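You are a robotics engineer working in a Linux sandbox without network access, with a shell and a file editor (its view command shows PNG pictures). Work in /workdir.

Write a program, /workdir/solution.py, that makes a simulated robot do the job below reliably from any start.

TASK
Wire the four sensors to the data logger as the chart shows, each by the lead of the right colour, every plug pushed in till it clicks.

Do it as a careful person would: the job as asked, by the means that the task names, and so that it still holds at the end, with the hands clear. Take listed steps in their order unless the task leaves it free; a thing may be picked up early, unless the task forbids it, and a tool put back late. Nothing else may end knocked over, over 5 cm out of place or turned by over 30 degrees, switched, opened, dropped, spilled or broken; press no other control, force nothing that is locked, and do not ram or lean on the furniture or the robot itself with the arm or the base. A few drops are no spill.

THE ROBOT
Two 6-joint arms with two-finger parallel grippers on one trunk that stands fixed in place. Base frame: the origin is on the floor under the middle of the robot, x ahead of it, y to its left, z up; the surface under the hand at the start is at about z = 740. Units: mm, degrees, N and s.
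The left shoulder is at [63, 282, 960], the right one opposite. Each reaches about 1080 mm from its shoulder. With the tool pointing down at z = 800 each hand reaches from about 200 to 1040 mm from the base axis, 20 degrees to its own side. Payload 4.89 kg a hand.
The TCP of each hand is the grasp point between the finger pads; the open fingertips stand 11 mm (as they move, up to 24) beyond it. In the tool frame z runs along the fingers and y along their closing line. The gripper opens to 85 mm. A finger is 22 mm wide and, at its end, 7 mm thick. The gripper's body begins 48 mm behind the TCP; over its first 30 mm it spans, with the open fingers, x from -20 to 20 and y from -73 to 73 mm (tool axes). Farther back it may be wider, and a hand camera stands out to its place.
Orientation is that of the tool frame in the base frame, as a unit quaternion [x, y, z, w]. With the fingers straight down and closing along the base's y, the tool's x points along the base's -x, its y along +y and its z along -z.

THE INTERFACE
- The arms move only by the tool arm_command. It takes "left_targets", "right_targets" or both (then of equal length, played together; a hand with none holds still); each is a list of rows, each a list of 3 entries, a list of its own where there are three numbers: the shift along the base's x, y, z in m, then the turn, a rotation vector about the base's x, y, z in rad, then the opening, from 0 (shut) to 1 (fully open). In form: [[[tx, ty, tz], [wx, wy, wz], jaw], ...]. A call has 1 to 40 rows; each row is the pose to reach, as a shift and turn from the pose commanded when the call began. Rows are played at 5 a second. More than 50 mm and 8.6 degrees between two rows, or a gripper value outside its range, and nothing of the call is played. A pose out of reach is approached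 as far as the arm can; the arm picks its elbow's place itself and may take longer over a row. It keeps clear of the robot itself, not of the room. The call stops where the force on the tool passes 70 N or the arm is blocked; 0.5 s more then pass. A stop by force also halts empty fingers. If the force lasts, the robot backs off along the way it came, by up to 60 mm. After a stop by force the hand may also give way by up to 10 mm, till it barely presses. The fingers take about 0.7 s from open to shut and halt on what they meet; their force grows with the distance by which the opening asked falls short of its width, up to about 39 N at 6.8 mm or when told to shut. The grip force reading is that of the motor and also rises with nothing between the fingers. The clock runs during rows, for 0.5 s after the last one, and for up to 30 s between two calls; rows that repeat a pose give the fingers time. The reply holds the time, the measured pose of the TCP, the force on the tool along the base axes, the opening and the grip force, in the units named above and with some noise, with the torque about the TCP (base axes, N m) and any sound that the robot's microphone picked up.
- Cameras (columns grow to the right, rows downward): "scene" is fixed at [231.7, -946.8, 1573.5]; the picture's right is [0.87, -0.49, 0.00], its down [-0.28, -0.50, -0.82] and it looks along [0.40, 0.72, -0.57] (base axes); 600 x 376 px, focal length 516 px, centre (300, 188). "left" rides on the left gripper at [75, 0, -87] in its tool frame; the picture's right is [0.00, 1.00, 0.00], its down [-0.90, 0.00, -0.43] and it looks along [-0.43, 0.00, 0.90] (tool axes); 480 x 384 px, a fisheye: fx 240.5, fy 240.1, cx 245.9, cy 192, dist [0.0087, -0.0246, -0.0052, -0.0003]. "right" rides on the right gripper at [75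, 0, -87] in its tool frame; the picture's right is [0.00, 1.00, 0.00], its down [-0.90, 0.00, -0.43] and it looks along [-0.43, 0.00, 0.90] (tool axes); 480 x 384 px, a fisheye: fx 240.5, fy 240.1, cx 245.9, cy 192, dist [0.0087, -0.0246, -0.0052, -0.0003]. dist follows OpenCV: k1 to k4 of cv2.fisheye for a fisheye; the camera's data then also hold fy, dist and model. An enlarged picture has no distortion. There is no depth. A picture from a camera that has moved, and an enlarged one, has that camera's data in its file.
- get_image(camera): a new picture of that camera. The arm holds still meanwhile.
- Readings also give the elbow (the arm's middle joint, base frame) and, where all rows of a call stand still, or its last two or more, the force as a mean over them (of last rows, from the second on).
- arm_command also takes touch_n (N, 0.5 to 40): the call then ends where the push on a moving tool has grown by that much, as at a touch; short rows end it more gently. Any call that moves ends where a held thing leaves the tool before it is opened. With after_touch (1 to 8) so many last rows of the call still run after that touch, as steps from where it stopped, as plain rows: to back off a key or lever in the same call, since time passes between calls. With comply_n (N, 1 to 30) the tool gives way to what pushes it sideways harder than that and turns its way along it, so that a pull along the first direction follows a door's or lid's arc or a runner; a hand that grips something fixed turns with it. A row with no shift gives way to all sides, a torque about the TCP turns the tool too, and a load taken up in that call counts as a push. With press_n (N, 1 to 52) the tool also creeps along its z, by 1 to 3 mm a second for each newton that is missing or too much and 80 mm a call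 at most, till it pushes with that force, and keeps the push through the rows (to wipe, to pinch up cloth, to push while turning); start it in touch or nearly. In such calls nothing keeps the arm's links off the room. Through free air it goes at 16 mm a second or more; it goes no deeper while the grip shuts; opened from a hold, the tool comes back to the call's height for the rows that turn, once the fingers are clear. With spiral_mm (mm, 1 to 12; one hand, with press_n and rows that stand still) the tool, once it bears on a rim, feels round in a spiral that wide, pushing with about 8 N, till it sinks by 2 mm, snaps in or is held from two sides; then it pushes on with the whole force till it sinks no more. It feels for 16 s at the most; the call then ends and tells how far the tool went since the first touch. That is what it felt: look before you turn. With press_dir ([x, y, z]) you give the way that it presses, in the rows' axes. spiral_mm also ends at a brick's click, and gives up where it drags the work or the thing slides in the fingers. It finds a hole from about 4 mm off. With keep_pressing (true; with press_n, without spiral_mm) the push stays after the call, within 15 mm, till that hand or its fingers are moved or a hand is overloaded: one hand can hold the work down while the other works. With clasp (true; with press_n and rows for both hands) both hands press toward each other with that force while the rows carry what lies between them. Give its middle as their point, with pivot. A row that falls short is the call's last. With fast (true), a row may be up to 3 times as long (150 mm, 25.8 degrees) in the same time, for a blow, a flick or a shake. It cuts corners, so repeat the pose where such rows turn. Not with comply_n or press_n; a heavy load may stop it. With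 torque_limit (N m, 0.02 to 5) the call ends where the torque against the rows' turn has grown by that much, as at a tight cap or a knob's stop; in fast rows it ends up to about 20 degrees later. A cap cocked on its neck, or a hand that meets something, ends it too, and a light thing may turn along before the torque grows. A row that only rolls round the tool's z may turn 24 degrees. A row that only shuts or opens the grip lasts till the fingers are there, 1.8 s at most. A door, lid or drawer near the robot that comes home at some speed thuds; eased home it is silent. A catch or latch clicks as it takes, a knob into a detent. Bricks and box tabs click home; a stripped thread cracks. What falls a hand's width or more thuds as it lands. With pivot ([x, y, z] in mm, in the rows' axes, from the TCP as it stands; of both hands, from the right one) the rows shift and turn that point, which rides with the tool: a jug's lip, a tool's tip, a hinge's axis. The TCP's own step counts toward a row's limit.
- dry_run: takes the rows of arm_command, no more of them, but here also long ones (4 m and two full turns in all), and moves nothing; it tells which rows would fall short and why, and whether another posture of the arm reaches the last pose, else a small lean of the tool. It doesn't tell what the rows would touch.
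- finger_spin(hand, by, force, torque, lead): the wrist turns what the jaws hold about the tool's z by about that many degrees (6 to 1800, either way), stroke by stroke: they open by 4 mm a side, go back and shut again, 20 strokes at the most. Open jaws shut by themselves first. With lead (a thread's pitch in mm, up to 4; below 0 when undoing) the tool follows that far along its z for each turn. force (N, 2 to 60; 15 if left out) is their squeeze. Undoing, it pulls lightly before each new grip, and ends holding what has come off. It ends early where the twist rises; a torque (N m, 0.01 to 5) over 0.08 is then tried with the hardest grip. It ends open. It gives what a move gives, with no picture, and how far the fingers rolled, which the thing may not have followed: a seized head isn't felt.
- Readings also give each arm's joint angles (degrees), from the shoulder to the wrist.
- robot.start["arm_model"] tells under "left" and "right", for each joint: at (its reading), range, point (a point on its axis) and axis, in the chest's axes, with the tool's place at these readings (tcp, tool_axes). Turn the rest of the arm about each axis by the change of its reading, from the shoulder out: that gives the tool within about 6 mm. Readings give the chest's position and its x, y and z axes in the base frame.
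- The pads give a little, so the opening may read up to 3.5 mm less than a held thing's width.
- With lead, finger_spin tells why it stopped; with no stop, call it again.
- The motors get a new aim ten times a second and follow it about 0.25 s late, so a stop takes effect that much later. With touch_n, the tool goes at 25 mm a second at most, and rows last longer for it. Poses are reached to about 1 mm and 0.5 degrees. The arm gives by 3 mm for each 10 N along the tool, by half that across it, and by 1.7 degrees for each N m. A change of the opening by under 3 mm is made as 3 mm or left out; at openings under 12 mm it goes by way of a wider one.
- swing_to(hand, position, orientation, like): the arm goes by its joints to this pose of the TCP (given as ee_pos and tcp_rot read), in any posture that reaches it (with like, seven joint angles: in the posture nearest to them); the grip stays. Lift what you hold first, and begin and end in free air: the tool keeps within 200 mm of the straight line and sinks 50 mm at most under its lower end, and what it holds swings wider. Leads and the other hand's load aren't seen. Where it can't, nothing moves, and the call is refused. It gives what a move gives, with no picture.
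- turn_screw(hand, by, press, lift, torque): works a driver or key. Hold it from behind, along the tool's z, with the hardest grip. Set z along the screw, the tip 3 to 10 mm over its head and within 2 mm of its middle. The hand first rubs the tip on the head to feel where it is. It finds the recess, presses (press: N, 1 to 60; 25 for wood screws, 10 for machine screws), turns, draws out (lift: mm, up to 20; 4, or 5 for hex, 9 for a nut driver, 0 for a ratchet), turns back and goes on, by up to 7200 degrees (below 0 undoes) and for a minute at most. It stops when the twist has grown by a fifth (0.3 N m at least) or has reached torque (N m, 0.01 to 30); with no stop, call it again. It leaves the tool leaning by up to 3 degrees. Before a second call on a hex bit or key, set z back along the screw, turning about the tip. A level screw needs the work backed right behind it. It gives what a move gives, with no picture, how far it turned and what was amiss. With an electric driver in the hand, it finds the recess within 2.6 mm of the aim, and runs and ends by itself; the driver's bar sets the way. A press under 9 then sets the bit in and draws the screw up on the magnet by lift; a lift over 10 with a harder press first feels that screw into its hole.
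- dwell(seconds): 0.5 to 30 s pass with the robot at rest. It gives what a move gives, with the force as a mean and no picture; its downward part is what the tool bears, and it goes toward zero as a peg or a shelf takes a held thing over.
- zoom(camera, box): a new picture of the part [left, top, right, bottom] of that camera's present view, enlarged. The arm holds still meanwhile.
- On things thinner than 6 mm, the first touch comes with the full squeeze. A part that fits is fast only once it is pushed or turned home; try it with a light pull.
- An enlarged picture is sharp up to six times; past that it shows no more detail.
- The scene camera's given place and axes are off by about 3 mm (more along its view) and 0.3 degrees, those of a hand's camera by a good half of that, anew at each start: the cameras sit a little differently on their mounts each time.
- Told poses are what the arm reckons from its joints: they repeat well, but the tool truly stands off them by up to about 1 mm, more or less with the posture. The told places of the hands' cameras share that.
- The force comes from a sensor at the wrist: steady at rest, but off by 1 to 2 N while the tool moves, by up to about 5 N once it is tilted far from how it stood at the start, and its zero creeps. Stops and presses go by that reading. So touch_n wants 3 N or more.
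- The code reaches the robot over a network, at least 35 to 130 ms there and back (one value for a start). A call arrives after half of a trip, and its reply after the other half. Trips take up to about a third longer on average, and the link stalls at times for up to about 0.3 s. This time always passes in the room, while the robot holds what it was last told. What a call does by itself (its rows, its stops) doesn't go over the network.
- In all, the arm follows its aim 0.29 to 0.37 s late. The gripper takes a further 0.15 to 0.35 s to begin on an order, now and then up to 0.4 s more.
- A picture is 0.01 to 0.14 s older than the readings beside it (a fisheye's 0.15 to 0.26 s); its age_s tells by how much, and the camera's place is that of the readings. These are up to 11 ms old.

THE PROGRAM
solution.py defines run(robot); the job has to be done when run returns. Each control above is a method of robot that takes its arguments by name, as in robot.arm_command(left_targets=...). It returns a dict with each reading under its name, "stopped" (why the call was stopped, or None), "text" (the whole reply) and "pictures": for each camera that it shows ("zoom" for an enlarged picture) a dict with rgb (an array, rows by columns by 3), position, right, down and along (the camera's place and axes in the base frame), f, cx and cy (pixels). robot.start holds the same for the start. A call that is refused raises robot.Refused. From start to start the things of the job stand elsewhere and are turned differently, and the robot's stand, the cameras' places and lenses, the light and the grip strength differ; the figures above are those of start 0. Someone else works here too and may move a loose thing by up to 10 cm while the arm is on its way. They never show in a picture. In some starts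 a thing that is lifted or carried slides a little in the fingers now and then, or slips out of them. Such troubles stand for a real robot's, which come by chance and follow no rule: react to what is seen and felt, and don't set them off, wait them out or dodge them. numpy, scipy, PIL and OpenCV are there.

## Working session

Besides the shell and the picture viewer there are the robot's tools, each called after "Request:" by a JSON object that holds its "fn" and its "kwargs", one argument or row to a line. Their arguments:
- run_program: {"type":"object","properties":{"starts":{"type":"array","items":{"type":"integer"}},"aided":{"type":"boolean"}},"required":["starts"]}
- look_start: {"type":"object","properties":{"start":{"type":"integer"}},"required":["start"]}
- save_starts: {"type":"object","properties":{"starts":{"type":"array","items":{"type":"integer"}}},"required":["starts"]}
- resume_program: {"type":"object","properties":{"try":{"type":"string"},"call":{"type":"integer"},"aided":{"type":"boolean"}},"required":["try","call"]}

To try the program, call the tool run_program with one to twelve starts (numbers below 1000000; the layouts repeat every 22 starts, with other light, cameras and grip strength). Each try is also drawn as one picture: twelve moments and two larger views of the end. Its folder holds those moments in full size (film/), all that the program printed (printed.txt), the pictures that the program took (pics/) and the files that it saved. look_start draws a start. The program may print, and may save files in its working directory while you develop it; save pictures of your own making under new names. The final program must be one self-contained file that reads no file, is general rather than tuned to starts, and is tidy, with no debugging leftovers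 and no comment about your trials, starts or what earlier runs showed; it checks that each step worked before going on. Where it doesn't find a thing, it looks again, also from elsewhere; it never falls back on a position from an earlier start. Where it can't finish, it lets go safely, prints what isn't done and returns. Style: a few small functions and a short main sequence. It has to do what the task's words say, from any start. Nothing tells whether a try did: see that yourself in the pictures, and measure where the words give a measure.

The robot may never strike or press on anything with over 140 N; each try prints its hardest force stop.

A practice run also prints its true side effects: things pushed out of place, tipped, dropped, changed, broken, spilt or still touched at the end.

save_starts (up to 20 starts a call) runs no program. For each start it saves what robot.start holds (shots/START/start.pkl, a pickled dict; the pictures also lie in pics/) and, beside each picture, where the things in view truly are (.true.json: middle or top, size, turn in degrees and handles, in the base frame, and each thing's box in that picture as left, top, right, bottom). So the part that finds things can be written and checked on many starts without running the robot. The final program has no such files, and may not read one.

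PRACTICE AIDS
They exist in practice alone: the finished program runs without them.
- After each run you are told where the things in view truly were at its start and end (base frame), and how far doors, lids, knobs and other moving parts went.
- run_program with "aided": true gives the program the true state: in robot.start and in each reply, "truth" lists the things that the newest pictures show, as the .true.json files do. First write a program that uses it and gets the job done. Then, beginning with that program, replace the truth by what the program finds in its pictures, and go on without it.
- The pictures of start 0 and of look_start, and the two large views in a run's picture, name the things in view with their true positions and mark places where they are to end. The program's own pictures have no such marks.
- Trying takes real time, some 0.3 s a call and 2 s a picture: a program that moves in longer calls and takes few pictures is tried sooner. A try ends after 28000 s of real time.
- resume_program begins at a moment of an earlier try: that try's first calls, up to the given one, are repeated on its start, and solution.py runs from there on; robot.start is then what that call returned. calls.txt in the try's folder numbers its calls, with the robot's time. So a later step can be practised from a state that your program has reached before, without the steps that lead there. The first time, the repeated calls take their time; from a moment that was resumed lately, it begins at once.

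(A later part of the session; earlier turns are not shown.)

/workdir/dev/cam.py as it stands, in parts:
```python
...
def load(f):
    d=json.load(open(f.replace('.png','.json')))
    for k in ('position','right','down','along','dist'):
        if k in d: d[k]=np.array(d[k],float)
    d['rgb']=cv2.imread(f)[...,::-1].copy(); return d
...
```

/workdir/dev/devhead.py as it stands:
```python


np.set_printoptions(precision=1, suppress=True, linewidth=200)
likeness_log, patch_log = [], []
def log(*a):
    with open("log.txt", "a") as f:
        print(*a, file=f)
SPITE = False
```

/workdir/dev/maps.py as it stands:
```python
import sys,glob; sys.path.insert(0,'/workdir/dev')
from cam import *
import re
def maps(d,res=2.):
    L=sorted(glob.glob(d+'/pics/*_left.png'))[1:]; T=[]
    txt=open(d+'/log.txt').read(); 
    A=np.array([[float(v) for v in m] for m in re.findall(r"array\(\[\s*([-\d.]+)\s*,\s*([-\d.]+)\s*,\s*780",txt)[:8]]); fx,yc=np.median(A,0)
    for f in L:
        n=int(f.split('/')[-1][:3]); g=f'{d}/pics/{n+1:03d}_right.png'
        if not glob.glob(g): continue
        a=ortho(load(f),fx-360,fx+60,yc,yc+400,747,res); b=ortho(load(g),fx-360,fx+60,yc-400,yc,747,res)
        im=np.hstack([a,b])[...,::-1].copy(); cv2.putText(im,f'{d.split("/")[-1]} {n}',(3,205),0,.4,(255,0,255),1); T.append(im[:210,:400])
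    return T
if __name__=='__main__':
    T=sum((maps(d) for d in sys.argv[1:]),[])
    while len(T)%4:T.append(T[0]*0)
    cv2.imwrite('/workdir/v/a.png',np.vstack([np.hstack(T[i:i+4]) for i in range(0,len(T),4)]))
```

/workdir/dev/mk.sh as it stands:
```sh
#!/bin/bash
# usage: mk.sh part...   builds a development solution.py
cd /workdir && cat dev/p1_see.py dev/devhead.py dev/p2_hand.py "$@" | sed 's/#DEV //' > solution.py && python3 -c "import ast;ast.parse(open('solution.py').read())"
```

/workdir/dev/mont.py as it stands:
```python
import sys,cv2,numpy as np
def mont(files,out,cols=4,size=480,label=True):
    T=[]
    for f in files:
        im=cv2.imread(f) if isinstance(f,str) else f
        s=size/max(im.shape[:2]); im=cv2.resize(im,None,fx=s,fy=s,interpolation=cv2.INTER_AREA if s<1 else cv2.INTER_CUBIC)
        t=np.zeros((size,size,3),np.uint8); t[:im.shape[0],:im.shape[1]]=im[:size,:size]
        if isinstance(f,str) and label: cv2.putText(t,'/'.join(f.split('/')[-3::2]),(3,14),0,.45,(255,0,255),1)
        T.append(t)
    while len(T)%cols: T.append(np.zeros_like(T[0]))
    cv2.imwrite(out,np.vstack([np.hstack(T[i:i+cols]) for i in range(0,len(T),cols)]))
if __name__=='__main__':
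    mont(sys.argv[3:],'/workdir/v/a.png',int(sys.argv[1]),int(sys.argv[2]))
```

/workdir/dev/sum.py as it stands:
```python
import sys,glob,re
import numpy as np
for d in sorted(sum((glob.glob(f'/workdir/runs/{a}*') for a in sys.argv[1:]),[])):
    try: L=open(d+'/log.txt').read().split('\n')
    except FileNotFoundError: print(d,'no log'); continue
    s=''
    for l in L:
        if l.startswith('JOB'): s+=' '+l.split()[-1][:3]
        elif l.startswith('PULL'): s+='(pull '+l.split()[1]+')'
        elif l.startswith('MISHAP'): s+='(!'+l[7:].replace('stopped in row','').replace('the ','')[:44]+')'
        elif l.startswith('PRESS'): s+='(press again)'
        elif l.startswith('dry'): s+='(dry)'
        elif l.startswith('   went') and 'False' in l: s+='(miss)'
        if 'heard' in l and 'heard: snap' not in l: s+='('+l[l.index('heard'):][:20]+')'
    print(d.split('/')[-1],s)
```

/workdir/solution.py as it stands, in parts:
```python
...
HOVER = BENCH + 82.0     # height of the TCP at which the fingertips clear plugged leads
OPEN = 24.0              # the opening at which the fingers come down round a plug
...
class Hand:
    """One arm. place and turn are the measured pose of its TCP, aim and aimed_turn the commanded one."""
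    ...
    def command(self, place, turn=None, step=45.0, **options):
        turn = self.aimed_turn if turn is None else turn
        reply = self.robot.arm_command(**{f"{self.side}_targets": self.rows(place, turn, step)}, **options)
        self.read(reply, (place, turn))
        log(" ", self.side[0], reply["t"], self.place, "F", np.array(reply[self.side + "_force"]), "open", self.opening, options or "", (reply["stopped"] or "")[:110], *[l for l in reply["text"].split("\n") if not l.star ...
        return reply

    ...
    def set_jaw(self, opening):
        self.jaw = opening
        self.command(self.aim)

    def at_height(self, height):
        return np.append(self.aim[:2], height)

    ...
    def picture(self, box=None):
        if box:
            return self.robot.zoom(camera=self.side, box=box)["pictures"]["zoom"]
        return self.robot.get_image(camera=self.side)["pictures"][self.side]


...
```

Request:
{"fn": "run_program", "kwargs": {
  "starts": [4,7,9,10]
}}

```text
start 4: the program ran to its end; ended at 485 s after 326 calls; force stops 0; side effects: none; picture: runs/011_start4/film.png
truly, at the start (base frame, mm): green lead middle [555.0, 246.0, 741.0]; green plug middle [687.0, 324.0, 747.0], turned -86.0 degrees; green plug middle [694.0, 184.0, 747.0], turned -86.0 degrees; red lead middle [635.0, 183.0, 744.0]; red plug middle [788.0, 204.0, 747.0], turned -110.0 degrees; red plug middle [741.0, 72.0, 747.0], turned -109.0 degrees; yellow lead middle [682.0, 94.0, 743.0]; yellow plug middle [834.0, 74.0, 747.0], turned -125.0 degrees; yellow plug middle [753.0, -41.0, 747.0], turned -125.0 degrees; blue lead middle [649.0, -232.0, 743.0]; blue plug middle [785.0, -162.0, 747.0], turned -90.0 degrees; blue plug middle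 [786.0, -302.0, 747.0], turned -90.0 degrees
truly, at the end (base frame, mm): green lead middle [747.0, 211.0, 762.0]; green plug middle [869.0, 350.0, 780.0], turned -90.0 degrees; green plug middle [869.0, 70.0, 780.0], turned -90.0 degrees; red lead middle [734.0, 170.0, 757.0]; red plug middle [869.0, 230.0, 780.0], turned -90.0 degrees; red plug middle [869.0, 110.0, 780.0], turned -90.0 degrees; yellow lead middle [734.0, -72.0, 757.0]; yellow plug middle [869.0, -10.0, 780.0], turned -90.0 degrees; yellow plug middle [869.0, -130.0, 780.0], turned -90.0 degrees; blue lead middle [747.0, -111.0, 761.0]; blue plug middle [869.0, 30.0, 780.0], turned -90.0 degrees; blue plug middle [869.0, -250.0, 780.0], turned -90.0 degrees
All eight plugs are in.

start 7: the program ran to its end; ended at 417 s after 258 calls; force stops 0; side effects: none; picture: runs/011_start7/film.png
truly, at the start (base frame, mm): green lead middle [644.0, 376.0, 743.0]; green plug middle [796.0, 401.0, 747.0], turned -108.0 degrees; green plug middle [753.0, 268.0, 747.0], turned -108.0 degrees; red lead middle [588.0, 56.0, 743.0]; red plug middle [710.0, 149.0, 747.0], turned -80.0 degrees; red plug middle [735.0, 12.0, 747.0], turned -80.0 degrees; yellow lead middle [589.0, -151.0, 743.0]; yellow plug middle [689.0, -36.0, 747.0], turned -74.0 degrees; yellow plug middle [742.0, -167.0, 747.0], turned -69.0 degrees; blue lead middle [521.0, -164.0, 741.0]; blue plug middle [656.0, -94.0, 747.0], turned -90.0 degrees; blue plug middle [657.0, -224.0, 747.0], turned -81.0 degrees
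truly, at the end (base frame, mm): green lead middle [697.0, 158.0, 761.0]; green plug middle [819.0, 300.0, 780.0], turned -90.0 degrees; green plug middle [819.0, 20.0, 780.0], turned -90.0 degrees; red lead middle [685.0, 132.0, 757.0]; red plug middle [819.0, 180.0, 780.0], turned -90.0 degrees; red plug middle [819.0, 60.0, 780.0], turned -90.0 degrees; yellow lead middle [685.0, -117.0, 757.0]; yellow plug middle [819.0, -60.0, 780.0], turned -90.0 degrees; yellow plug middle [819.0, -180.0, 780.0], turned -90.0 degrees; blue lead middle [697.0, -161.0, 762.0]; blue plug middle [819.0, -20.0, 780.0], turned -90.0 degrees; blue plug middle [819.0, -300.0, 780.0], turned -90.0 degrees
All eight plugs are in.

start 9: the program ran to its end; ended at 468 s after 308 calls; force stops 0; side effects: none; picture: runs/011_start9/film.png
truly, at the start (base frame, mm): green lead middle [609.0, 272.0, 744.0]; green plug middle [763.0, 277.0, 747.0], turned -119.0 degrees; green plug middle [693.0, 135.0, 747.0], turned -119.0 degrees; red lead middle [590.0, 127.0, 743.0]; red plug middle [718.0, 223.0, 747.0], turned -81.0 degrees; red plug middle [730.0, 81.0, 747.0], turned -81.0 degrees; yellow lead middle [604.0, -85.0, 743.0]; yellow plug middle [714.0, 22.0, 747.0], turned -73.0 degrees; yellow plug middle [755.0, -111.0, 747.0], turned -73.0 degrees; blue lead middle [496.0, -211.0, 737.0]; blue plug middle [630.0, -132.0, 748.0], turned -84.0 degrees; blue plug middle [633.0, -277.0, 747.0], turned -89.0 degrees
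truly, at the end (base frame, mm): green lead middle [697.0, 211.0, 761.0]; green plug middle [819.0, 350.0, 780.0], turned -90.0 degrees; green plug middle [819.0, 70.0, 780.0], turned -90.0 degrees; red lead middle [685.0, 175.0, 757.0]; red plug middle [819.0, 230.0, 780.0], turned -90.0 degrees; red plug middle [819.0, 110.0, 780.0], turned -90.0 degrees; yellow lead middle [684.0, -65.0, 757.0]; yellow plug middle [819.0, -10.0, 780.0], turned -90.0 degrees; yellow plug middle [819.0, -130.0, 780.0], turned -90.0 degrees; blue lead middle [697.0, -111.0, 761.0]; blue plug middle [819.0, 30.0, 780.0], turned -90.0 degrees; blue plug middle [819.0, -250.0, 780.0], turned -90.0 degrees
All eight plugs are in.

start 10: the program ran to its end; ended at 540 s after 342 calls; force stops 0; side effects: none; picture: runs/011_start10/film.png
truly, at the start (base frame, mm): green lead middle [637.0, 300.0, 744.0]; green plug middle [753.0, 403.0, 747.0], turned -76.0 degrees; green plug middle [785.0, 269.0, 747.0], turned -77.0 degrees; red lead middle [636.0, 177.0, 745.0]; red plug middle [798.0, 165.0, 747.0], turned -118.0 degrees; red plug middle [706.0, 43.0, 747.0], turned -122.0 degrees; yellow lead middle [656.0, 31.0, 743.0]; yellow plug middle [794.0, 98.0, 747.0], turned -95.0 degrees; yellow plug middle [790.0, -46.0, 747.0], turned -94.0 degrees; blue lead middle [588.0, -225.0, 742.0]; blue plug middle [715.0, -140.0, 747.0], turned -84.0 degrees; blue plug middle [731.0, -279.0, 747.0], turned -84.0 degrees
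truly, at the end (base frame, mm): green lead middle [747.0, 209.0, 763.0]; green plug middle [869.0, 350.0, 780.0], turned -90.0 degrees; green plug middle [869.0, 70.0, 780.0], turned -90.0 degrees; red lead middle [736.0, 190.0, 759.0]; red plug middle [869.0, 230.0, 780.0], turned -90.0 degrees; red plug middle [869.0, 110.0, 780.0], turned -90.0 degrees; yellow lead middle [734.0, -65.0, 758.0]; yellow plug middle [869.0, -10.0, 780.0], turned -90.0 degrees; yellow plug middle [869.0, -130.0, 780.0], turned -90.0 degrees; blue lead middle [747.0, -111.0, 759.0]; blue plug middle [869.0, 30.0, 780.0], turned -90.0 degrees; blue plug middle [869.0, -250.0, 780.0], turned -90.0 degrees
All eight plugs are in.
```

```bash
cd /workdir; python3 dev/sum.py 011; grep -h "seated" runs/011_start*/log.txt | awk '{$1="";print}' | head -70
```

```text
011_start10  LAM BEA GPS LEA 1 4(pull cord) 4 2(pull cord)(! 6 (left hand): force on tool changed by as ) 3(heard: pop)(pull cord) 3 2(pull body) 2(press again)(press again)(press again) LEA
011_start4  LEA GPS 1 LAM 4 2 BEA 3(press again)(press again)(press again)(press again)
011_start7  LEA 1 2 GPS(pull cord) GPS 4 BEA LAM 3(press again)
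011_start9  4 LEA BEA LAM 3 GPS 1 2(press again)(press again)(press again)(press again)(press again)
 LAMBDA [-0.5 0.4 0. ] -0.3 0.9 True
 BEACON [-0.5 -0.1 0. ] 0.2 0.89 True
 GPS [-3.6 -0.4 0. ] -0.2 0.88 True
 LEAN [-4.3 0.2 0. ] -0.3 0.74 True
 1 [-3.7 0. 0. ] -0.1 0.87 True
 4 [0.5 0.4 0. ] 0.0 0.84 True
 3 [-0. 0.3 0. ] 0.1 0.85 True
 2 [-3.9 0.2 0. ] -0.5 0.86 True
 GPS [-3.2 -0.3 0. ] -0.1 0.88 True [0.4, 0.17, 0.0]
 LEAN [ 1. -0. 0.] -0.0 0.05 False [5.25, -0.25, 0.0]
 1 [-5.9 1.2 0. ] -3.1 0.87 True [-2.27, 1.13, 0.0]
 1 [-4.4 -0.5 0. ] -0.4 0.85 True
 2 [-3.4 -0.5 0. ] -0.5 0.86 True [0.42, -0.71, 0.0]
 3 [0.1 0.2 0. ] 0.2 0.84 True [0.12, -0.06, 0.0]
 4 [0.1 0.4 0. ] -0.2 0.85 True [-0.41, 0.02, 0.0]
 LAMBDA [-1.3 -0.1 0. ] 0.1 0.9 True [-0.86, -0.51, 0.0]
 LAMBDA [-0.6 0.1 0. ] 0.1 0.9 True
 BEACON [-1.1 0.4 0. ] -0.4 0.88 True [-0.61, 0.51, 0.0]
 BEACON [-0.6 0.1 0. ] -0.1 0.89 True
 LEAN [-3.7 -0.1 0. ] -0.4 0.74 True
 GPS [-3.5 -0.5 0. ] -0.0 0.88 True [0.04, -0.01, 0.0]
 LEAN [-4. -0.1 0. ] -0.5 0.74 True [-0.28, 0.05, 0.0]
 1 [-4.7 -0.3 0. ] -0.3 0.87 True [-0.28, 0.28, 0.0]
 2 [-3.2 0. 0. ] -0.5 0.85 True [0.65, -0.19, 0.0]
 3 [0.3 0.4 0. ] 0.3 0.84 True [0.33, 0.05, 0.0]
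 4 [0.3 0.3 0. ] 0.0 0.84 True [-0.22, -0.13, 0.0]
 LAMBDA [-0.3 0.1 0. ] -0.1 0.91 True [0.35, 0.07, 0.0]
 BEACON [-0.7 0.4 0. ] -0.2 0.89 True [-0.12, 0.28, 0.0]
 LEAN [ 0.8 -0. 0. ] -0.2 0.79 True
 GPS [ 1.1 -0. 0. ] -0.4 0.9 True
 1 [1.7 0. 0. ] -0.2 0.9 True
 LAMBDA [-0. 0.4 0. ] -0.2 0.9 True
 4 [-0.4 0.3 0. ] 0.1 0.86 True
 2 [ 0.9 -0.3 0. ] -0.4 0.91 True
 BEACON [-0.2 0.1 0. ] 0.3 0.9 True
 3 [0.7 0.1 0. ] 0.0 0.86 True
 GPS [1.4 0.2 0. ] 0.2 0.9 True [0.25, 0.23, 0.0]
 LEAN [0.4 0.1 0. ] -0.1 0.78 True [-0.4, 0.18, 0.0]
 1 [1.8 0.3 0. ] 0.1 0.91 True [0.15, 0.34, 0.0]
 2 [0.6 0.6 0. ] -0.5 0.9 True [-0.28, 0.93, 0.0]
 3 [ 1.3 -0.2 0. ] -0.0 0.87 True [0.56, -0.3, 0.0]
 4 [-1.3 -0.1 0. ] -0.0 0.86 True [-0.83, -0.4, 0.0]
 4 [-1.1 0.4 0. ] -0.2 0.86 True
 LAMBDA [ 0.7 -0.2 0. ] 0.1 0.91 True [0.7, -0.56, 0.0]
 BEACON [0. 0.3 0. ] -0.3 0.88 True [0.26, 0.19, 0.0]
 GPS [1.2 0.2 0. ] 0.1 0.9 True [0.02, 0.22, 0.0]
 LEAN [0.3 0.1 0. ] -0.2 0.78 True [-0.51, 0.1, 0.0]
 LEAN [0.8 0.1 0. ] -0.4 0.78 True
 1 [ 1.4 -0. 0. ] 0.5 0.9 True [-0.29, -0.05, 0.0]
 2 [ 0.5 -0.4 0. ] -0.5 0.9 True [-0.32, -0.02, 0.0]
 3 [ 1.3 -0.1 0. ] -0.1 0.87 True [0.64, -0.2, 0.0]
 4 [-1.2 0.6 0. ] -0.4 0.85 True [-0.14, 0.18, 0.0]
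 LAMBDA [-0.2 0.1 0. ] -0.1 0.9 True [-0.18, -0.3, 0.0]
 BEACON [-0.2 0.3 0. ] -0.3 0.88 True [0.05, 0.27, 0.0]
 GPS [1.4 0.5 0. ] 0.3 0.9 True [0.26, 0.51, 0.0]
 LEAN [0.3 0.5 0. ] -0.3 0.77 True [-0.47, 0.46, 0.0]
 1 [1.5 0.1 0. ] -0.1 0.91 True [-0.2, 0.11, 0.0]
 2 [0.3 0.4 0. ] -0.6 0.9 True [-0.56, 0.74, 0.0]
 2 [ 0.6 -0. 0. ] -0.5 0.9 True
 3 [ 1. -0.5 0. ] -0.0 0.86 True [0.28, -0.66, 0.0]
 4 [-0.9 -0.1 0. ] -0.3 0.85 True [0.14, -0.52, 0.0]
 LAMBDA [-0.2 0.5 0. ] 0.1 0.9 True [-0.17, 0.12, 0.0]
 BEACON [-0.5 0.3 0. ] -0.3 0.88 True [-0.25, 0.23, 0.0]
 GPS [1.4 0.4 0. ] 0.3 0.9 True [0.28, 0.43, 0.0]
 LEAN [0.6 0.3 0. ] -0.3 0.79 True [-0.13, 0.17, 0.0]
 1 [1.9 0.6 0. ] -0.1 0.91 True [0.24, 0.6, 0.0]
 2 [ 0.2 -0.2 0. ] -0.7 0.9 True [-0.37, -0.13, 0.0]
 3 [1.1 0.3 0. ] 0.0 0.86 True [0.43, 0.16, 0.0]
 4 [-1.4 0.3 0. ] -0.3 0.85 True [-0.37, -0.16, 0.0]
 LAMBDA [-1.4 0.1 0. ] -0.1 0.9 True [-1.43, -0.32, 0.0]
```

View /workdir/runs/011_start10/film.png

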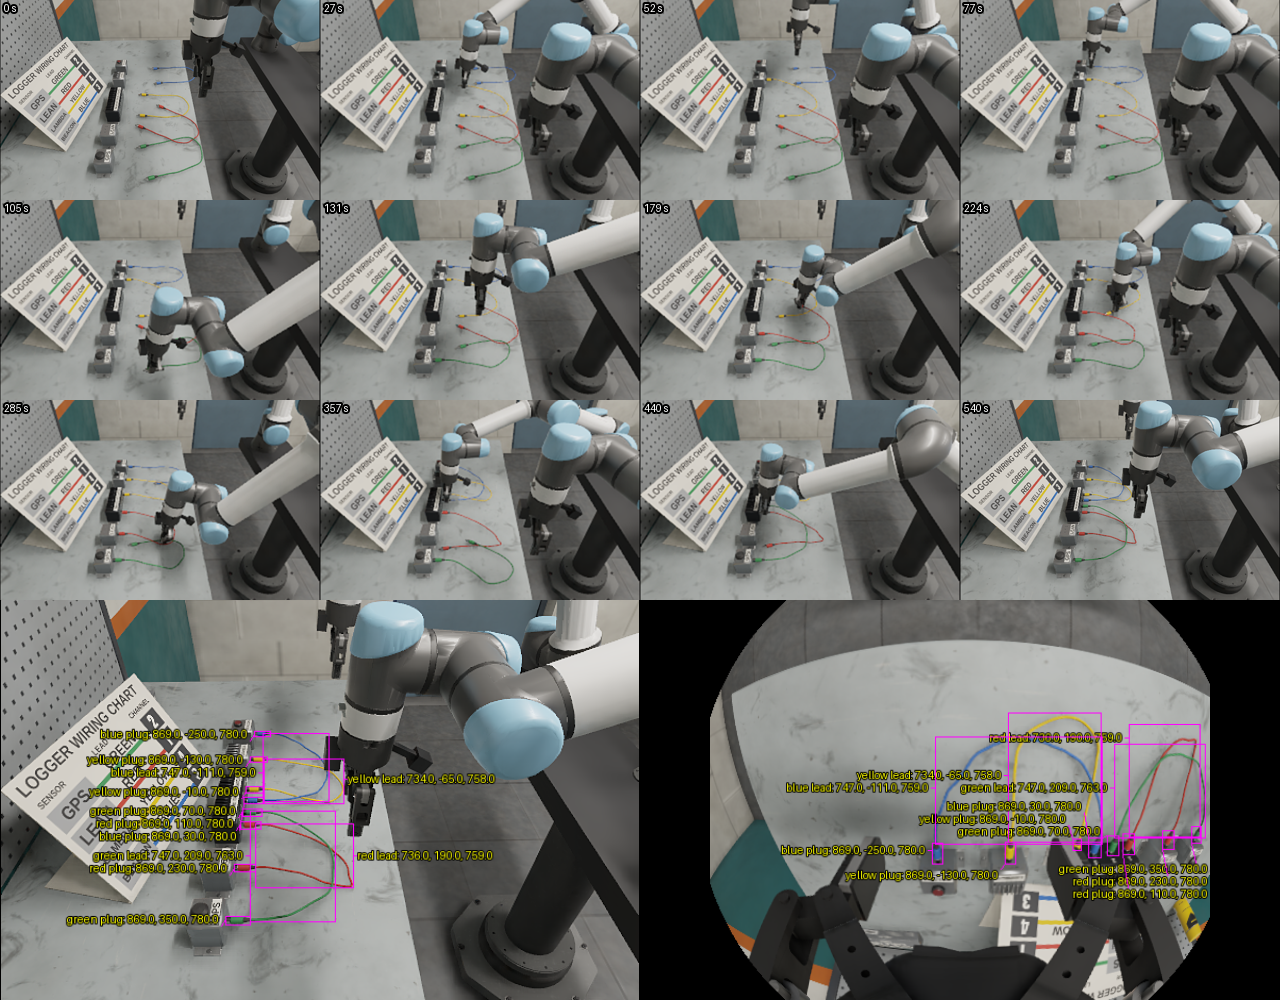

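```bash
cd /workdir; grep -n "" runs/011_start10/log.txt | awk -F: '/JOB green/{c++} c>=2 && n<48 {print; n++}' | cut -c1-220; python3 dev/maps.py runs/011_start10
```

```text
206:JOB green [823.8 256.5 747. ] 2
207:  r 276.4 [ 585.3 -430.4  999.5] F [-0.3 -0.2  0.3] open 85.1  
208:  l 278.2 [816.1 255.4 821.3] F [-0.4  0.1  0.5] open 24.3  
209:   close [823.7 257.5 747. ] 13 0.85 41
210:PULL cord [706.  236.5 747. ] 4 to [660.2 197.5 744. ]
211:  l 279.9 [698.1 236.6 822.2] F [0.5 0.4 0.5] open 24.3  
212:  l 284.7 [698.7 236.6 766. ] F [-0.1  0.2  1.5] open 24.3 {'touch_n': 5} stopped in row 21 (left hand): the force on the tool changed by as much as was asked; the commanded pose now l
213:   touch 0.8
214:  l 285.9 [698.6 236.6 766. ] F [-0.1  0.2  0.9] open 24.3  
215:  l 287.6 [698.6 236.7 766.2] F [0.1 0.3 1.1] open 3.5  
216:  l 290.2 [660.3 233.2 769.7] F [ 1.6 -0.2  0.7] open 3.5 {'touch_n': 6} stopped in row 6 (left hand): the force on the tool changed by as much as was asked; the commanded pose now li
217:  l 291.7 [660.8 233.  769.6] F [ 2.2 -0.3  0.3] open 23.7  
218:  l 293.0 [660.8 233.7 841.7] F [ 2.6 -0.6 -1.1] open 23.2  
219:MISHAP stopped in row 6 (left hand): the force on the tool changed by as much as was asked; the commanded pose now lies on the row's line, as far along as the tool got
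220:both 295.5 [722.6 236.  946.7] [ 720.9 -142.5  949.3] 
221:   seen blue [ 715.8 -138.3  747. ] 7 0.7 141
222:JOB blue [ 715.8 -138.3  747. ] 3
223:  l 299.9 [ 585.9  430.  1000. ] F [-0.1 -0.5  0.2] open 84.8   heard: pop
224:  r 301.4 [ 707.7 -139.4  821.6] F [-0.4 -0.4  0.6] open 24.3  
225:   close [ 715.9 -137.9  747. ] 8 0.74 130
226:PULL cord [ 666.4 -145.2  747. ] 13 to [669.9 -91.9 744. ]
227:  r 303.2 [ 658.  -147.7  821.4] F [0.6 0.  0.2] open 24.3  
228:  r 307.9 [ 658.2 -147.2  765.4] F [-0.3 -0.9  1.3] open 24.3 {'touch_n': 5} stopped in row 21 (right hand): the force on the tool changed by as much as was asked; the commanded pose now 
229:   touch 0.2
230:  r 309.1 [ 658.2 -147.2  765.4] F [-0.4 -0.8  1. ] open 24.3  
231:  r 310.6 [ 658.3 -147.3  765.7] F [-0.2 -0.2  0.2] open 3.5  
232:  r 313.1 [ 619.2 -156.4  768.1] F [ 0.  -0.7  0. ] open 3.5 {'touch_n': 6} 
233:  r 317.3 [669.7 -92.3 778.1] F [-1.2 -0.3  0. ] open 3.5 {'touch_n': 6} 
234:  r 319.1 [669.7 -92.4 766.9] F [-0.7 -0.5  0.2] open 3.5 {'touch_n': 5} 
235:  r 320.8 [669.6 -92.4 766.9] F [-0.9 -0.8  0.5] open 23.7  
236:  r 322.1 [669.8 -92.5 841.9] F [-0.5 -0.4  0. ] open 23.7  
237:both 324.2 [720.5 237.5 949.8] [ 720.1 -142.7  949.9] 
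238:   seen blue [724.4 -71.5 747. ] 29 0.79 0
239:   seen green [753.4 246.1 747. ] -26 0.73 146
240:JOB blue [724.4 -71.5 747. ] 3
241:  l 328.2 [585.9 430.1 999.7] F [-0.2  0.6  0. ] open 84.8  
242:  r 330.0 [716.6 -75.5 822.2] F [-0.3 -0.6 -0.2] open 24.0  
243:   close [724.3 -70.7 747. ] 29 0.84 0
244:  r 331.3 [716.7 -75.  822.2] F [ 0.1 -0.5 -0.2] open 24.0  
245:  r 336.1 [716.9 -74.8 765.5] F [-0.5 -0.5  0.8] open 24.0 {'touch_n': 5} stopped in row 21 (right hand): the force on the tool changed by as much as was asked; the commanded pose now 
246:   touch 0.3
247:  r 337.2 [716.8 -75.  766.5] F [-0.8 -0.5  0.6] open 24.0  
248:  r 338.7 [716.8 -75.  766.5] F [-0.4 -0.7  0.5] open 14.1  
249:   in hand [724.3 -69.9 747. ] [-0.   0.7  0. ] [29.  0.] 0.78 0.0
250:  r 342.0 [716.6 -74.7 821.7] F [-0.4 -0.3 -0.5] open 14.1 {'touch_n': 6} 
251:  r 349.0 [830.9  25.9 821.4] F [-0.8 -0.8  0.2] open 14.1 {'touch_n': 6} 
252:  r 350.4 [831.2  25.8 799.2] F [-0.6 -0.5  0. ] open 14.1  
253:   in hand [839.6  26.5 779.6] [-0.5 -0.1  0. ] [ 0.3 -0.5] 0.84 0.0
```

View /workdir/v/a.png

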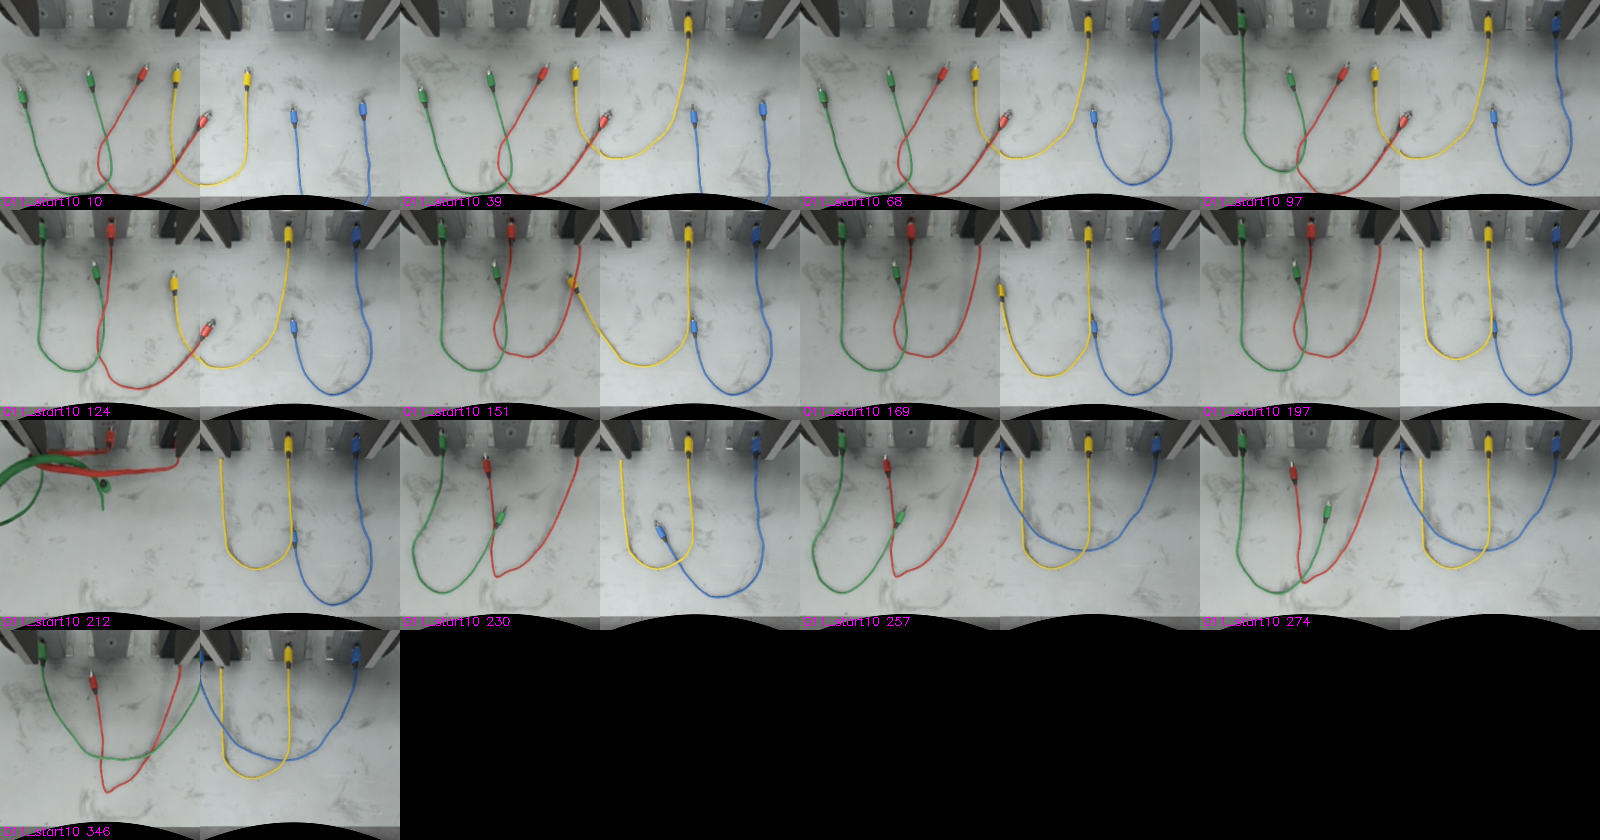

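```bash
cd /workdir; ls runs/011_start10/pics | awk -F_ '$1>=197 && $1<=222' | grep png; sed -n '198,222p' runs/011_start10/calls.txt | cut -c1-160; python3 dev/mont.py 3 520 $(ls runs/011_start10/pics/*.png | awk -F/ '{split($NF,a,"_"); if (a[1]>=199 && a[1]<=216) print}')
```

```text
197_left.png
198_right.png
202_left.png
212_left.png
213_right.png
218_right.png
198 328.2 s dry_run
199 330.0 s arm_command
200 330.0 s get_image
201 331.3 s arm_command
202 336.1 s arm_command
203 337.2 s arm_command
204 338.7 s arm_command
205 338.8 s zoom
206 342.0 s arm_command
207 349.0 s arm_command
208 350.4 s arm_command
209 350.4 s zoom
210 351.6 s arm_command
211 351.7 s zoom
212 352.9 s arm_command
213 356.5 s arm_command
214 358.1 s arm_command
215 359.2 s arm_command
216 360.7 s arm_command
217 361.8 s arm_command
218 361.9 s zoom
219 364.1 s arm_command
220 364.1 s get_image
221 365.0 s get_image
222 367.6 s arm_command
```

View /workdir/v/a.png

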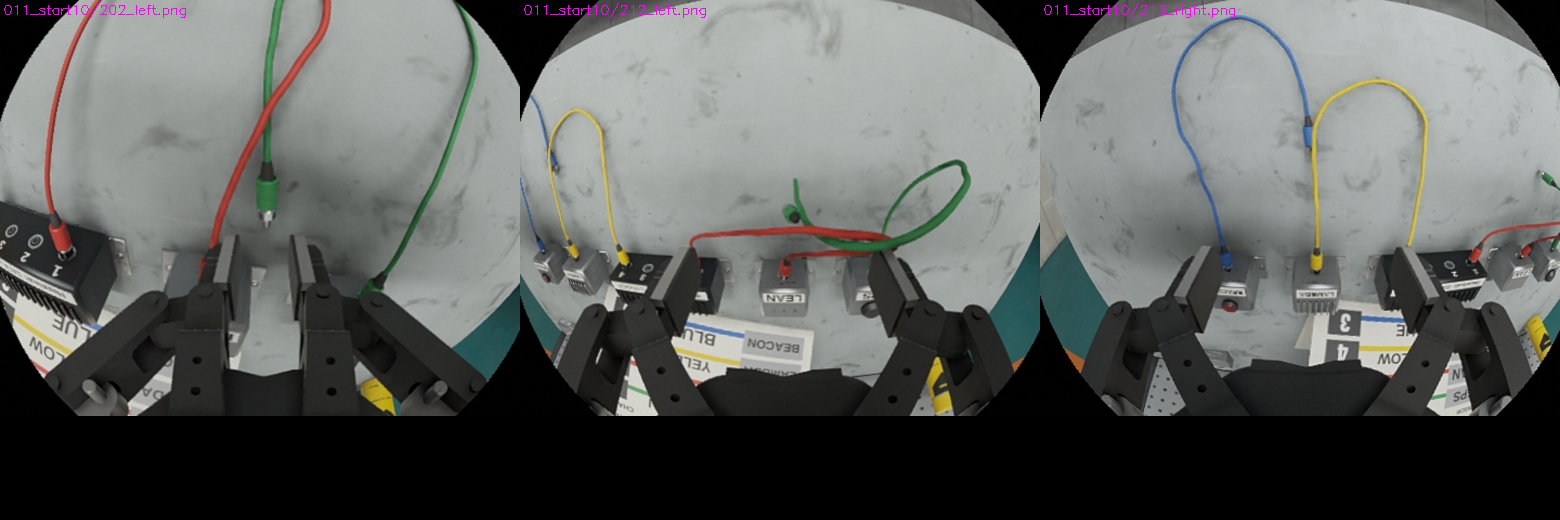

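```bash
cd /workdir; grep -n -E " 2(7[89]|8[0-9]|9[0-9])\.[0-9] s" runs/011_start10/calls.txt; cp solution.py dev/sol_011.py; cat > dev/x1.py <<'EOF'


def run(robot):
    h = Hand(robot, "left"); h.jaw = h.opening
    h.jaw = 0
    h.picture(); h.picture([146,150,346,350])
    robot.zoom(camera="scene", box=[200,100,400,250])
    h.set_jaw(OPEN)
    h.picture(); h.picture([146,150,346,350])
    h.command(h.at_height(HOVER+20))
    h.picture(); h.picture([146,150,346,350])
    h.set_jaw(60)
    h.picture(); h.picture([146,150,346,350])
    h.command(h.aim+40*X)
    h.picture(); h.picture([146,150,346,350])
EOF
dev/mk.sh dev/x1.py
```

```text
169:169 278.2 s arm_command
170:170 278.2 s get_image
171:171 279.9 s arm_command
172:172 284.7 s arm_command
173:173 285.9 s arm_command
174:174 287.6 s arm_command
175:175 290.2 s arm_command
176:176 291.7 s arm_command
177:177 293.0 s arm_command
178:178 295.5 s arm_command
179:179 295.6 s get_image
180:180 296.8 s get_image
181:181 299.9 s arm_command
182:182 299.9 s dry_run
```

Request:
{"fn": "resume_program", "kwargs": {
  "try": "011_start10",
  "call": 175
}}

```text
start 10: the program ran to its end; ended at 297 s after 15 calls; force stops 0; side effects: none; picture: runs/012_start10/film.png
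truly, at the start (base frame, mm): green lead middle [637.0, 300.0, 744.0]; green plug middle [753.0, 403.0, 747.0], turned -76.0 degrees; green plug middle [785.0, 269.0, 747.0], turned -77.0 degrees; red lead middle [636.0, 177.0, 745.0]; red plug middle [798.0, 165.0, 747.0], turned -118.0 degrees; red plug middle [706.0, 43.0, 747.0], turned -122.0 degrees; yellow lead middle [656.0, 31.0, 743.0]; yellow plug middle [794.0, 98.0, 747.0], turned -95.0 degrees; yellow plug middle [790.0, -46.0, 747.0], turned -94.0 degrees; blue lead middle [588.0, -225.0, 742.0]; blue plug middle [715.0, -140.0, 747.0], turned -84.0 degrees; blue plug middle [731.0, -279.0, 747.0], turned -84.0 degrees
truly, at the end (base frame, mm): green lead middle [712.0, 315.0, 752.0]; green plug middle [869.0, 350.0, 780.0], turned -90.0 degrees; green plug middle [817.0, 213.0, 747.0], turned -106.0 degrees; red lead middle [735.0, 186.0, 757.0]; red plug middle [868.0, 231.0, 780.0], turned -92.0 degrees; red plug middle [869.0, 110.0, 780.0], turned -90.0 degrees; yellow lead middle [734.0, -69.0, 759.0]; yellow plug middle [869.0, -10.0, 780.0], turned -90.0 degrees; yellow plug middle [869.0, -130.0, 780.0], turned -90.0 degrees; blue lead middle [673.0, -238.0, 751.0]; blue plug middle [715.0, -139.0, 747.0], turned -83.0 degrees; blue plug middle [869.0, -250.0, 780.0], turned -90.0 degrees
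```

```bash
cd /workdir; cat runs/012_start10/log.txt; python3 dev/mont.py 4 390 $(ls runs/012_start10/pics/*.png | tail -11)
```

```text
  l 292.0 [660.8 233.  769.8] F [ 2.4 -0.3  0.6] open 23.7  
  l 293.5 [660.5 233.  841.4] F [ 2.6 -0.3 -0.6] open 23.2  
  l 295.3 [662.3 233.  841.8] F [ 7.3 -1.5 -1.8] open 59.5  
  l 296.5 [700.5 233.1 841.8] F [0.  0.3 0.4] open 60.5  
```

View /workdir/v/a.png

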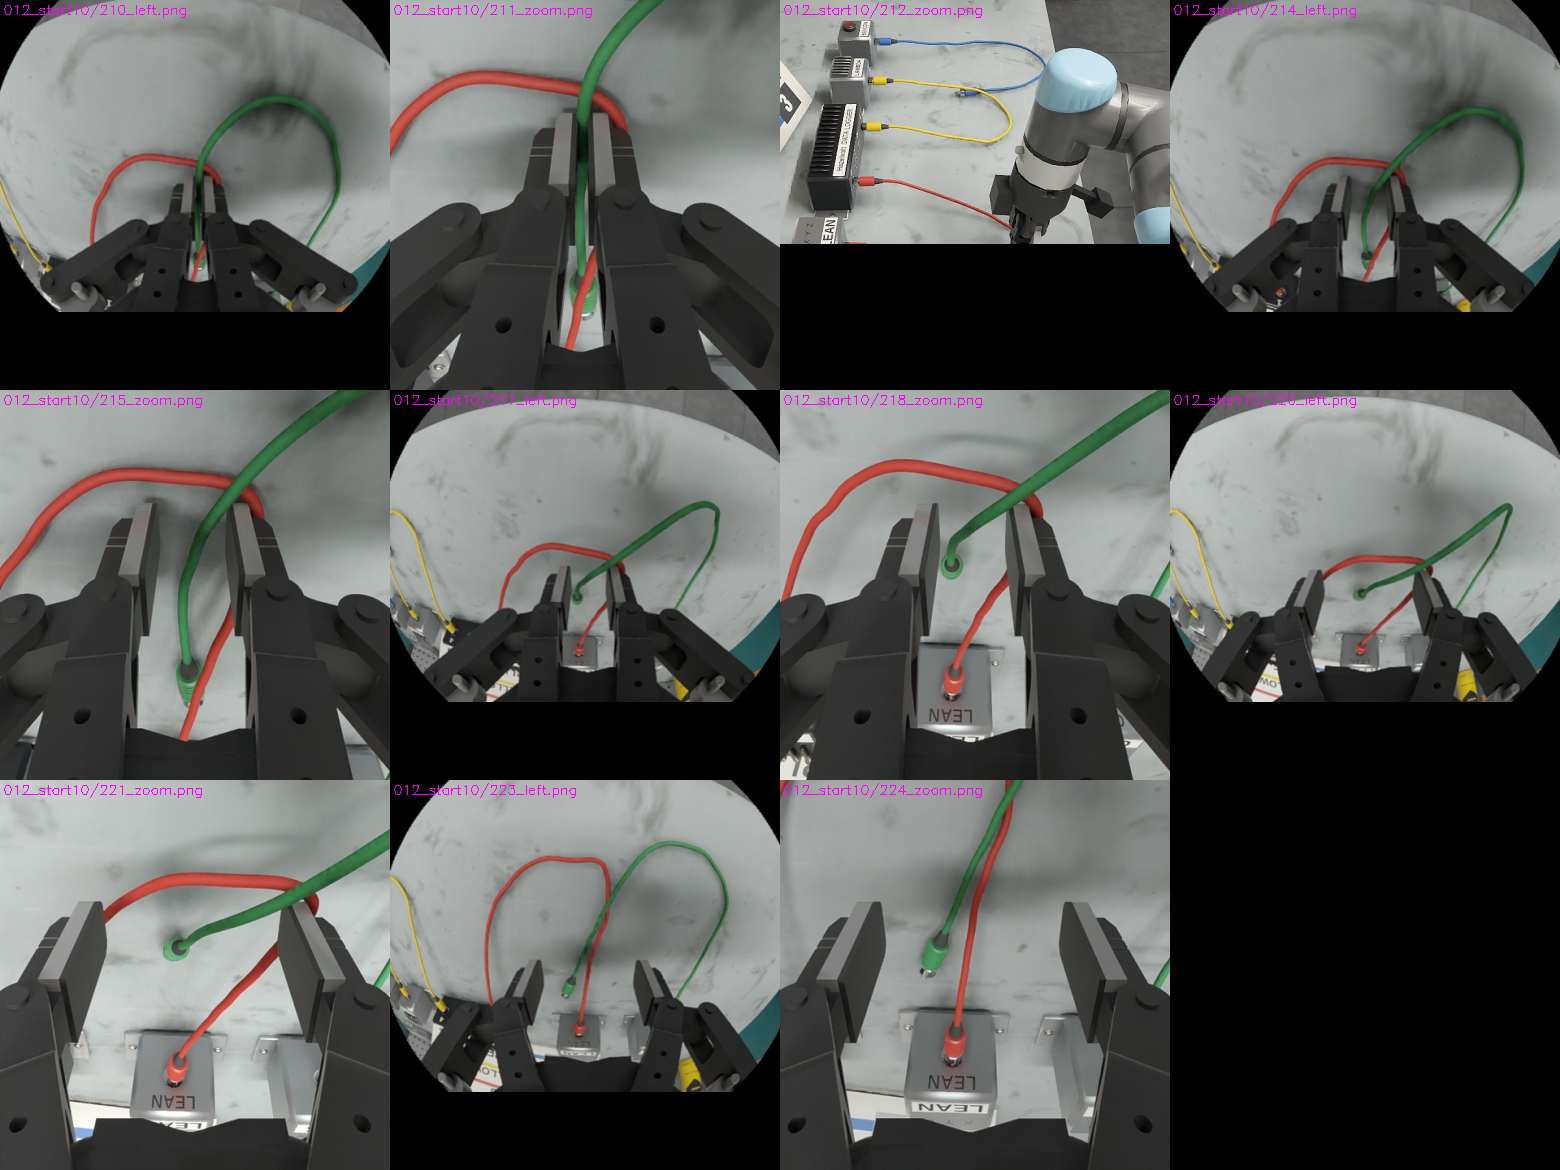

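```bash
cd /workdir/dev; cat > t12.py <<'EOF'
import t1,json
from t1 import *
# seated zooms: narrow field
for d in sorted(glob.glob('/workdir/runs/011_start9')):
    L=[]
    for f in sorted(glob.glob(d+'/pics/*zoom.png')):
        p=load(f)
        L.append((f,p))
        print(f[-13:],p['rgb'].shape,round(p['f']),p['position'].round(1),np.round(p['along'],3),p.get('age_s'))
EOF
python3 t12.py | tail -42
```

```text
/192_zoom.png (480, 480, 3) 806 [694.4 109.7 871.4] [ 0.58  0.   -0.81] 0.229
/200_zoom.png (480, 480, 3) 1010 [727.4 109.4 914.2] [ 0.58  0.   -0.81] 0.212
/213_zoom.png (480, 480, 3) 806 [624.7 191.5 838.3] [ 0.46 -0.36 -0.81] 0.218
/218_zoom.png (480, 480, 3) 806 [694.6  68.9 872.4] [ 0.58 -0.   -0.82] 0.231
/225_zoom.png (480, 480, 3) 1010 [728.3  68.8 914.4] [ 0.57  0.   -0.82] 0.23
/227_zoom.png (480, 480, 3) 1010 [726.7 348.8 914. ] [ 0.58  0.   -0.81] 0.234
/237_zoom.png (480, 480, 3) 1010 [726.1 349.5 913.4] [ 0.59 -0.01 -0.81] 0.214
/239_zoom.png (480, 480, 3) 1010 [726.3 229.6 913.3] [ 0.59 -0.   -0.81] 0.236
/241_zoom.png (480, 480, 3) 1010 [725.2 109.3 913.9] [ 0.59 -0.   -0.81] 0.214
/251_zoom.png (480, 480, 3) 1010 [726.5 109.2 913.1] [ 0.59 -0.   -0.81] 0.227
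/253_zoom.png (480, 480, 3) 1010 [725.9  69.6 912.3] [ 0.59 -0.   -0.81] 0.239
/256_zoom.png (480, 480, 3) 1010 [721.9  30.1 913.4] [ 0.58  0.   -0.81] 0.193
/258_zoom.png (480, 480, 3) 1010 [721.7 -10.3 913.6] [ 0.58  0.   -0.81] 0.195
/261_zoom.png (480, 480, 3) 1010 [ 722.2 -130.2  913.2] [ 0.58  0.   -0.81] 0.183
/270_zoom.png (480, 480, 3) 1010 [ 722.2 -130.1  913.4] [ 0.59 -0.   -0.81] 0.206
/272_zoom.png (480, 480, 3) 1010 [ 721.6 -249.9  913.4] [ 0.59  0.   -0.81] 0.208
/276_zoom.png (480, 480, 3) 1010 [723.4 349.3 912.4] [ 0.59 -0.   -0.81] 0.235
/278_zoom.png (480, 480, 3) 1010 [725.7 228.9 911.8] [ 0.59 -0.   -0.81] 0.213
/280_zoom.png (480, 480, 3) 1010 [724.6 108.7 912.4] [ 0.59 -0.   -0.81] 0.215
/282_zoom.png (480, 480, 3) 1010 [725.   69.4 912. ] [ 0.59 -0.   -0.81] 0.217
/285_zoom.png (480, 480, 3) 1010 [722.4  30.  912.4] [ 0.59  0.   -0.81] 0.194
/287_zoom.png (480, 480, 3) 1010 [721.6 -10.6 913.3] [ 0.59  0.   -0.81] 0.186
/297_zoom.png (480, 480, 3) 1010 [721.7 -10.3 913.1] [ 0.59  0.01 -0.81] 0.196
/299_zoom.png (480, 480, 3) 1010 [ 721.8 -129.6  913.5] [ 0.58 -0.   -0.81] 0.197
/301_zoom.png (480, 480, 3) 1010 [ 721.4 -249.3  913.8] [ 0.58 -0.   -0.81] 0.205
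/304_zoom.png (480, 480, 3) 1010 [723.3 348.5 912.2] [ 0.59 -0.   -0.81] 0.239
/306_zoom.png (480, 480, 3) 1010 [725.2 228.9 912.1] [ 0.59 -0.   -0.81] 0.217
/308_zoom.png (480, 480, 3) 1010 [723.8 108.7 911.8] [ 0.59 -0.   -0.81] 0.209
/310_zoom.png (480, 480, 3) 1010 [725.   68.9 911.8] [ 0.59 -0.   -0.81] 0.217
/314_zoom.png (480, 480, 3) 1010 [722.8  30.9 913.5] [ 0.58 -0.01 -0.81] 0.178
/316_zoom.png (480, 480, 3) 1010 [721.1  -9.6 913.4] [ 0.58 -0.   -0.81] 0.18
/325_zoom.png (480, 480, 3) 1010 [721.6  -9.3 912.9] [ 0.59 -0.01 -0.81] 0.2
/327_zoom.png (480, 480, 3) 1010 [ 721.  -131.2  913. ] [ 0.59 -0.   -0.81] 0.191
/329_zoom.png (480, 480, 3) 1010 [ 721.1 -250.2  912.5] [ 0.59 -0.   -0.81] 0.193
/333_zoom.png (480, 480, 3) 1010 [723.1 348.5 911.8] [ 0.59 -0.01 -0.81] 0.21
/335_zoom.png (480, 480, 3) 1010 [725.1 229.1 912.1] [ 0.59 -0.01 -0.81] 0.235
/337_zoom.png (480, 480, 3) 1010 [724.  109.4 912.5] [ 0.59 -0.01 -0.81] 0.236
/339_zoom.png (480, 480, 3) 1010 [724.8  69.8 912.3] [ 0.59 -0.01 -0.81] 0.228
/342_zoom.png (480, 480, 3) 1010 [721.5  30.1 912.4] [ 0.59 -0.   -0.81] 0.179
/344_zoom.png (480, 480, 3) 1010 [720.3 -10.5 912.3] [ 0.59 -0.   -0.81] 0.204
/346_zoom.png (480, 480, 3) 1010 [ 720.8 -130.5  912.2] [ 0.59 -0.   -0.81] 0.196
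/348_zoom.png (480, 480, 3) 1010 [ 721.1 -250.3  912.8] [ 0.59 -0.   -0.81] 0.181
```

```bash
cd /workdir; P=runs/011_start9/pics; python3 dev/mont.py 4 390 $P/200_zoom.png $P/241_zoom.png $P/251_zoom.png $P/337_zoom.png $P/237_zoom.png $P/333_zoom.png $P/261_zoom.png $P/346_zoom.png; grep seated runs/011_start9/log.txt | awk '{$1="";print}'
```

```text
 4 [-0.6 0. 0. ] 0.1 0.84 True
 LEAN [-3.6 -0.1 0. ] -0.2 0.76 True
 BEACON [-2. -0.2 0. ] 0.2 0.9 True
 LAMBDA [-1.7 0.5 0. ] -0.0 0.9 True
 3 [-1.3 0.3 0. ] 0.1 0.84 True
 GPS [-2.4 0. 0. ] 0.1 0.91 True
 1 [-2.8 0.2 0. ] -0.0 0.89 True
 2 [-2.6 0. 0. ] -0.2 0.88 True
 GPS [-3.1 -0.1 0. ] 0.3 0.91 True [-0.72, -0.15, 0.0]
 GPS [-2.7 -0.3 0. ] 0.3 0.9 True
 LEAN [-3.2 -0.4 0. ] -0.2 0.77 True [0.42, -0.28, 0.0]
 1 [-3.4 0.4 0. ] -0.2 0.87 True [-0.58, 0.15, 0.0]
 1 [-2.8 0.4 0. ] 0.0 0.88 True
 2 [-2.5 1.1 0. ] -0.2 0.87 True [0.1, 1.08, 0.0]
 3 [-1.2 0.1 0. ] 0.0 0.83 True [0.08, -0.23, 0.0]
 4 [-0.5 -0.1 0. ] -0.1 0.83 True [0.1, -0.08, 0.0]
 LAMBDA [-2.3 0.6 0. ] -0.0 0.9 True [-0.63, 0.12, 0.0]
 LAMBDA [-2.5 0.5 0. ] 0.1 0.9 True
 BEACON [-1.6 0.6 0. ] -0.2 0.89 True [0.36, 0.72, 0.0]
 GPS [-2.7 0.3 0. ] 0.3 0.9 True [0.05, 0.52, 0.0]
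 LEAN [-3.3 -0.3 0. ] -0.1 0.78 True [0.28, -0.24, 0.0]
 1 [-3.2 -0.1 0. ] -0.0 0.88 True [-0.43, -0.42, 0.0]
 2 [-2.8 0.5 0. ] -0.2 0.88 True [-0.21, 0.49, 0.0]
 3 [-1.5 -0. 0. ] -0.0 0.83 True [-0.23, -0.31, 0.0]
 4 [-1.4 -0.1 0. ] -0.1 0.83 True [-0.8, -0.06, 0.0]
 4 [-0.8 0.5 0. ] -0.1 0.83 True
 LAMBDA [-2.7 1.1 0. ] 0.1 0.9 True [-0.21, 0.61, 0.0]
 BEACON [-2.3 0.3 0. ] -0.4 0.89 True [-0.32, 0.47, 0.0]
 GPS [-2.6 -0. 0. ] 0.3 0.9 True [0.12, 0.25, 0.0]
 LEAN [-3.5 -0.1 0. ] -0.2 0.78 True [0.09, -0.04, 0.0]
 1 [-3.2 -0. 0. ] -0.1 0.88 True [-0.36, -0.41, 0.0]
 2 [-2.1 0.3 0. ] -0.3 0.87 True [0.47, 0.3, 0.0]
 3 [-1.3 -0.1 0. ] 0.0 0.83 True [0.03, -0.41, 0.0]
 4 [-1.4 0.1 0. ] -0.2 0.83 True [-0.55, -0.38, 0.0]
 4 [-1.4 0.3 0. ] -0.4 0.83 True
 LAMBDA [-2.6 0.4 0. ] -0.1 0.9 True [-0.11, -0.08, 0.0]
 BEACON [-2.2 0.1 0. ] -0.3 0.89 True [-0.24, 0.31, 0.0]
 GPS [-2.7 -0.1 0. ] 0.3 0.9 True [0.07, 0.17, 0.0]
 LEAN [-3.3 -0.6 0. ] -0.3 0.77 True [0.27, -0.53, 0.0]
 1 [-3. 0.3 0. ] 0.1 0.87 True [-0.18, -0.02, 0.0]
 2 [-2.1 0.9 0. ] -0.4 0.87 True [0.53, 0.91, 0.0]
 3 [-1.3 -0.1 0. ] 0.1 0.82 True [0.06, -0.4, 0.0]
 4 [-0.9 0.3 0. ] -0.4 0.83 True [0.49, 0.02, 0.0]
 LAMBDA [-2.5 0.6 0. ] -0.0 0.9 True [-0.05, 0.07, 0.0]
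 BEACON [-2. 0.1 0. ] -0.3 0.89 True [-0.05, 0.25, 0.0]
```

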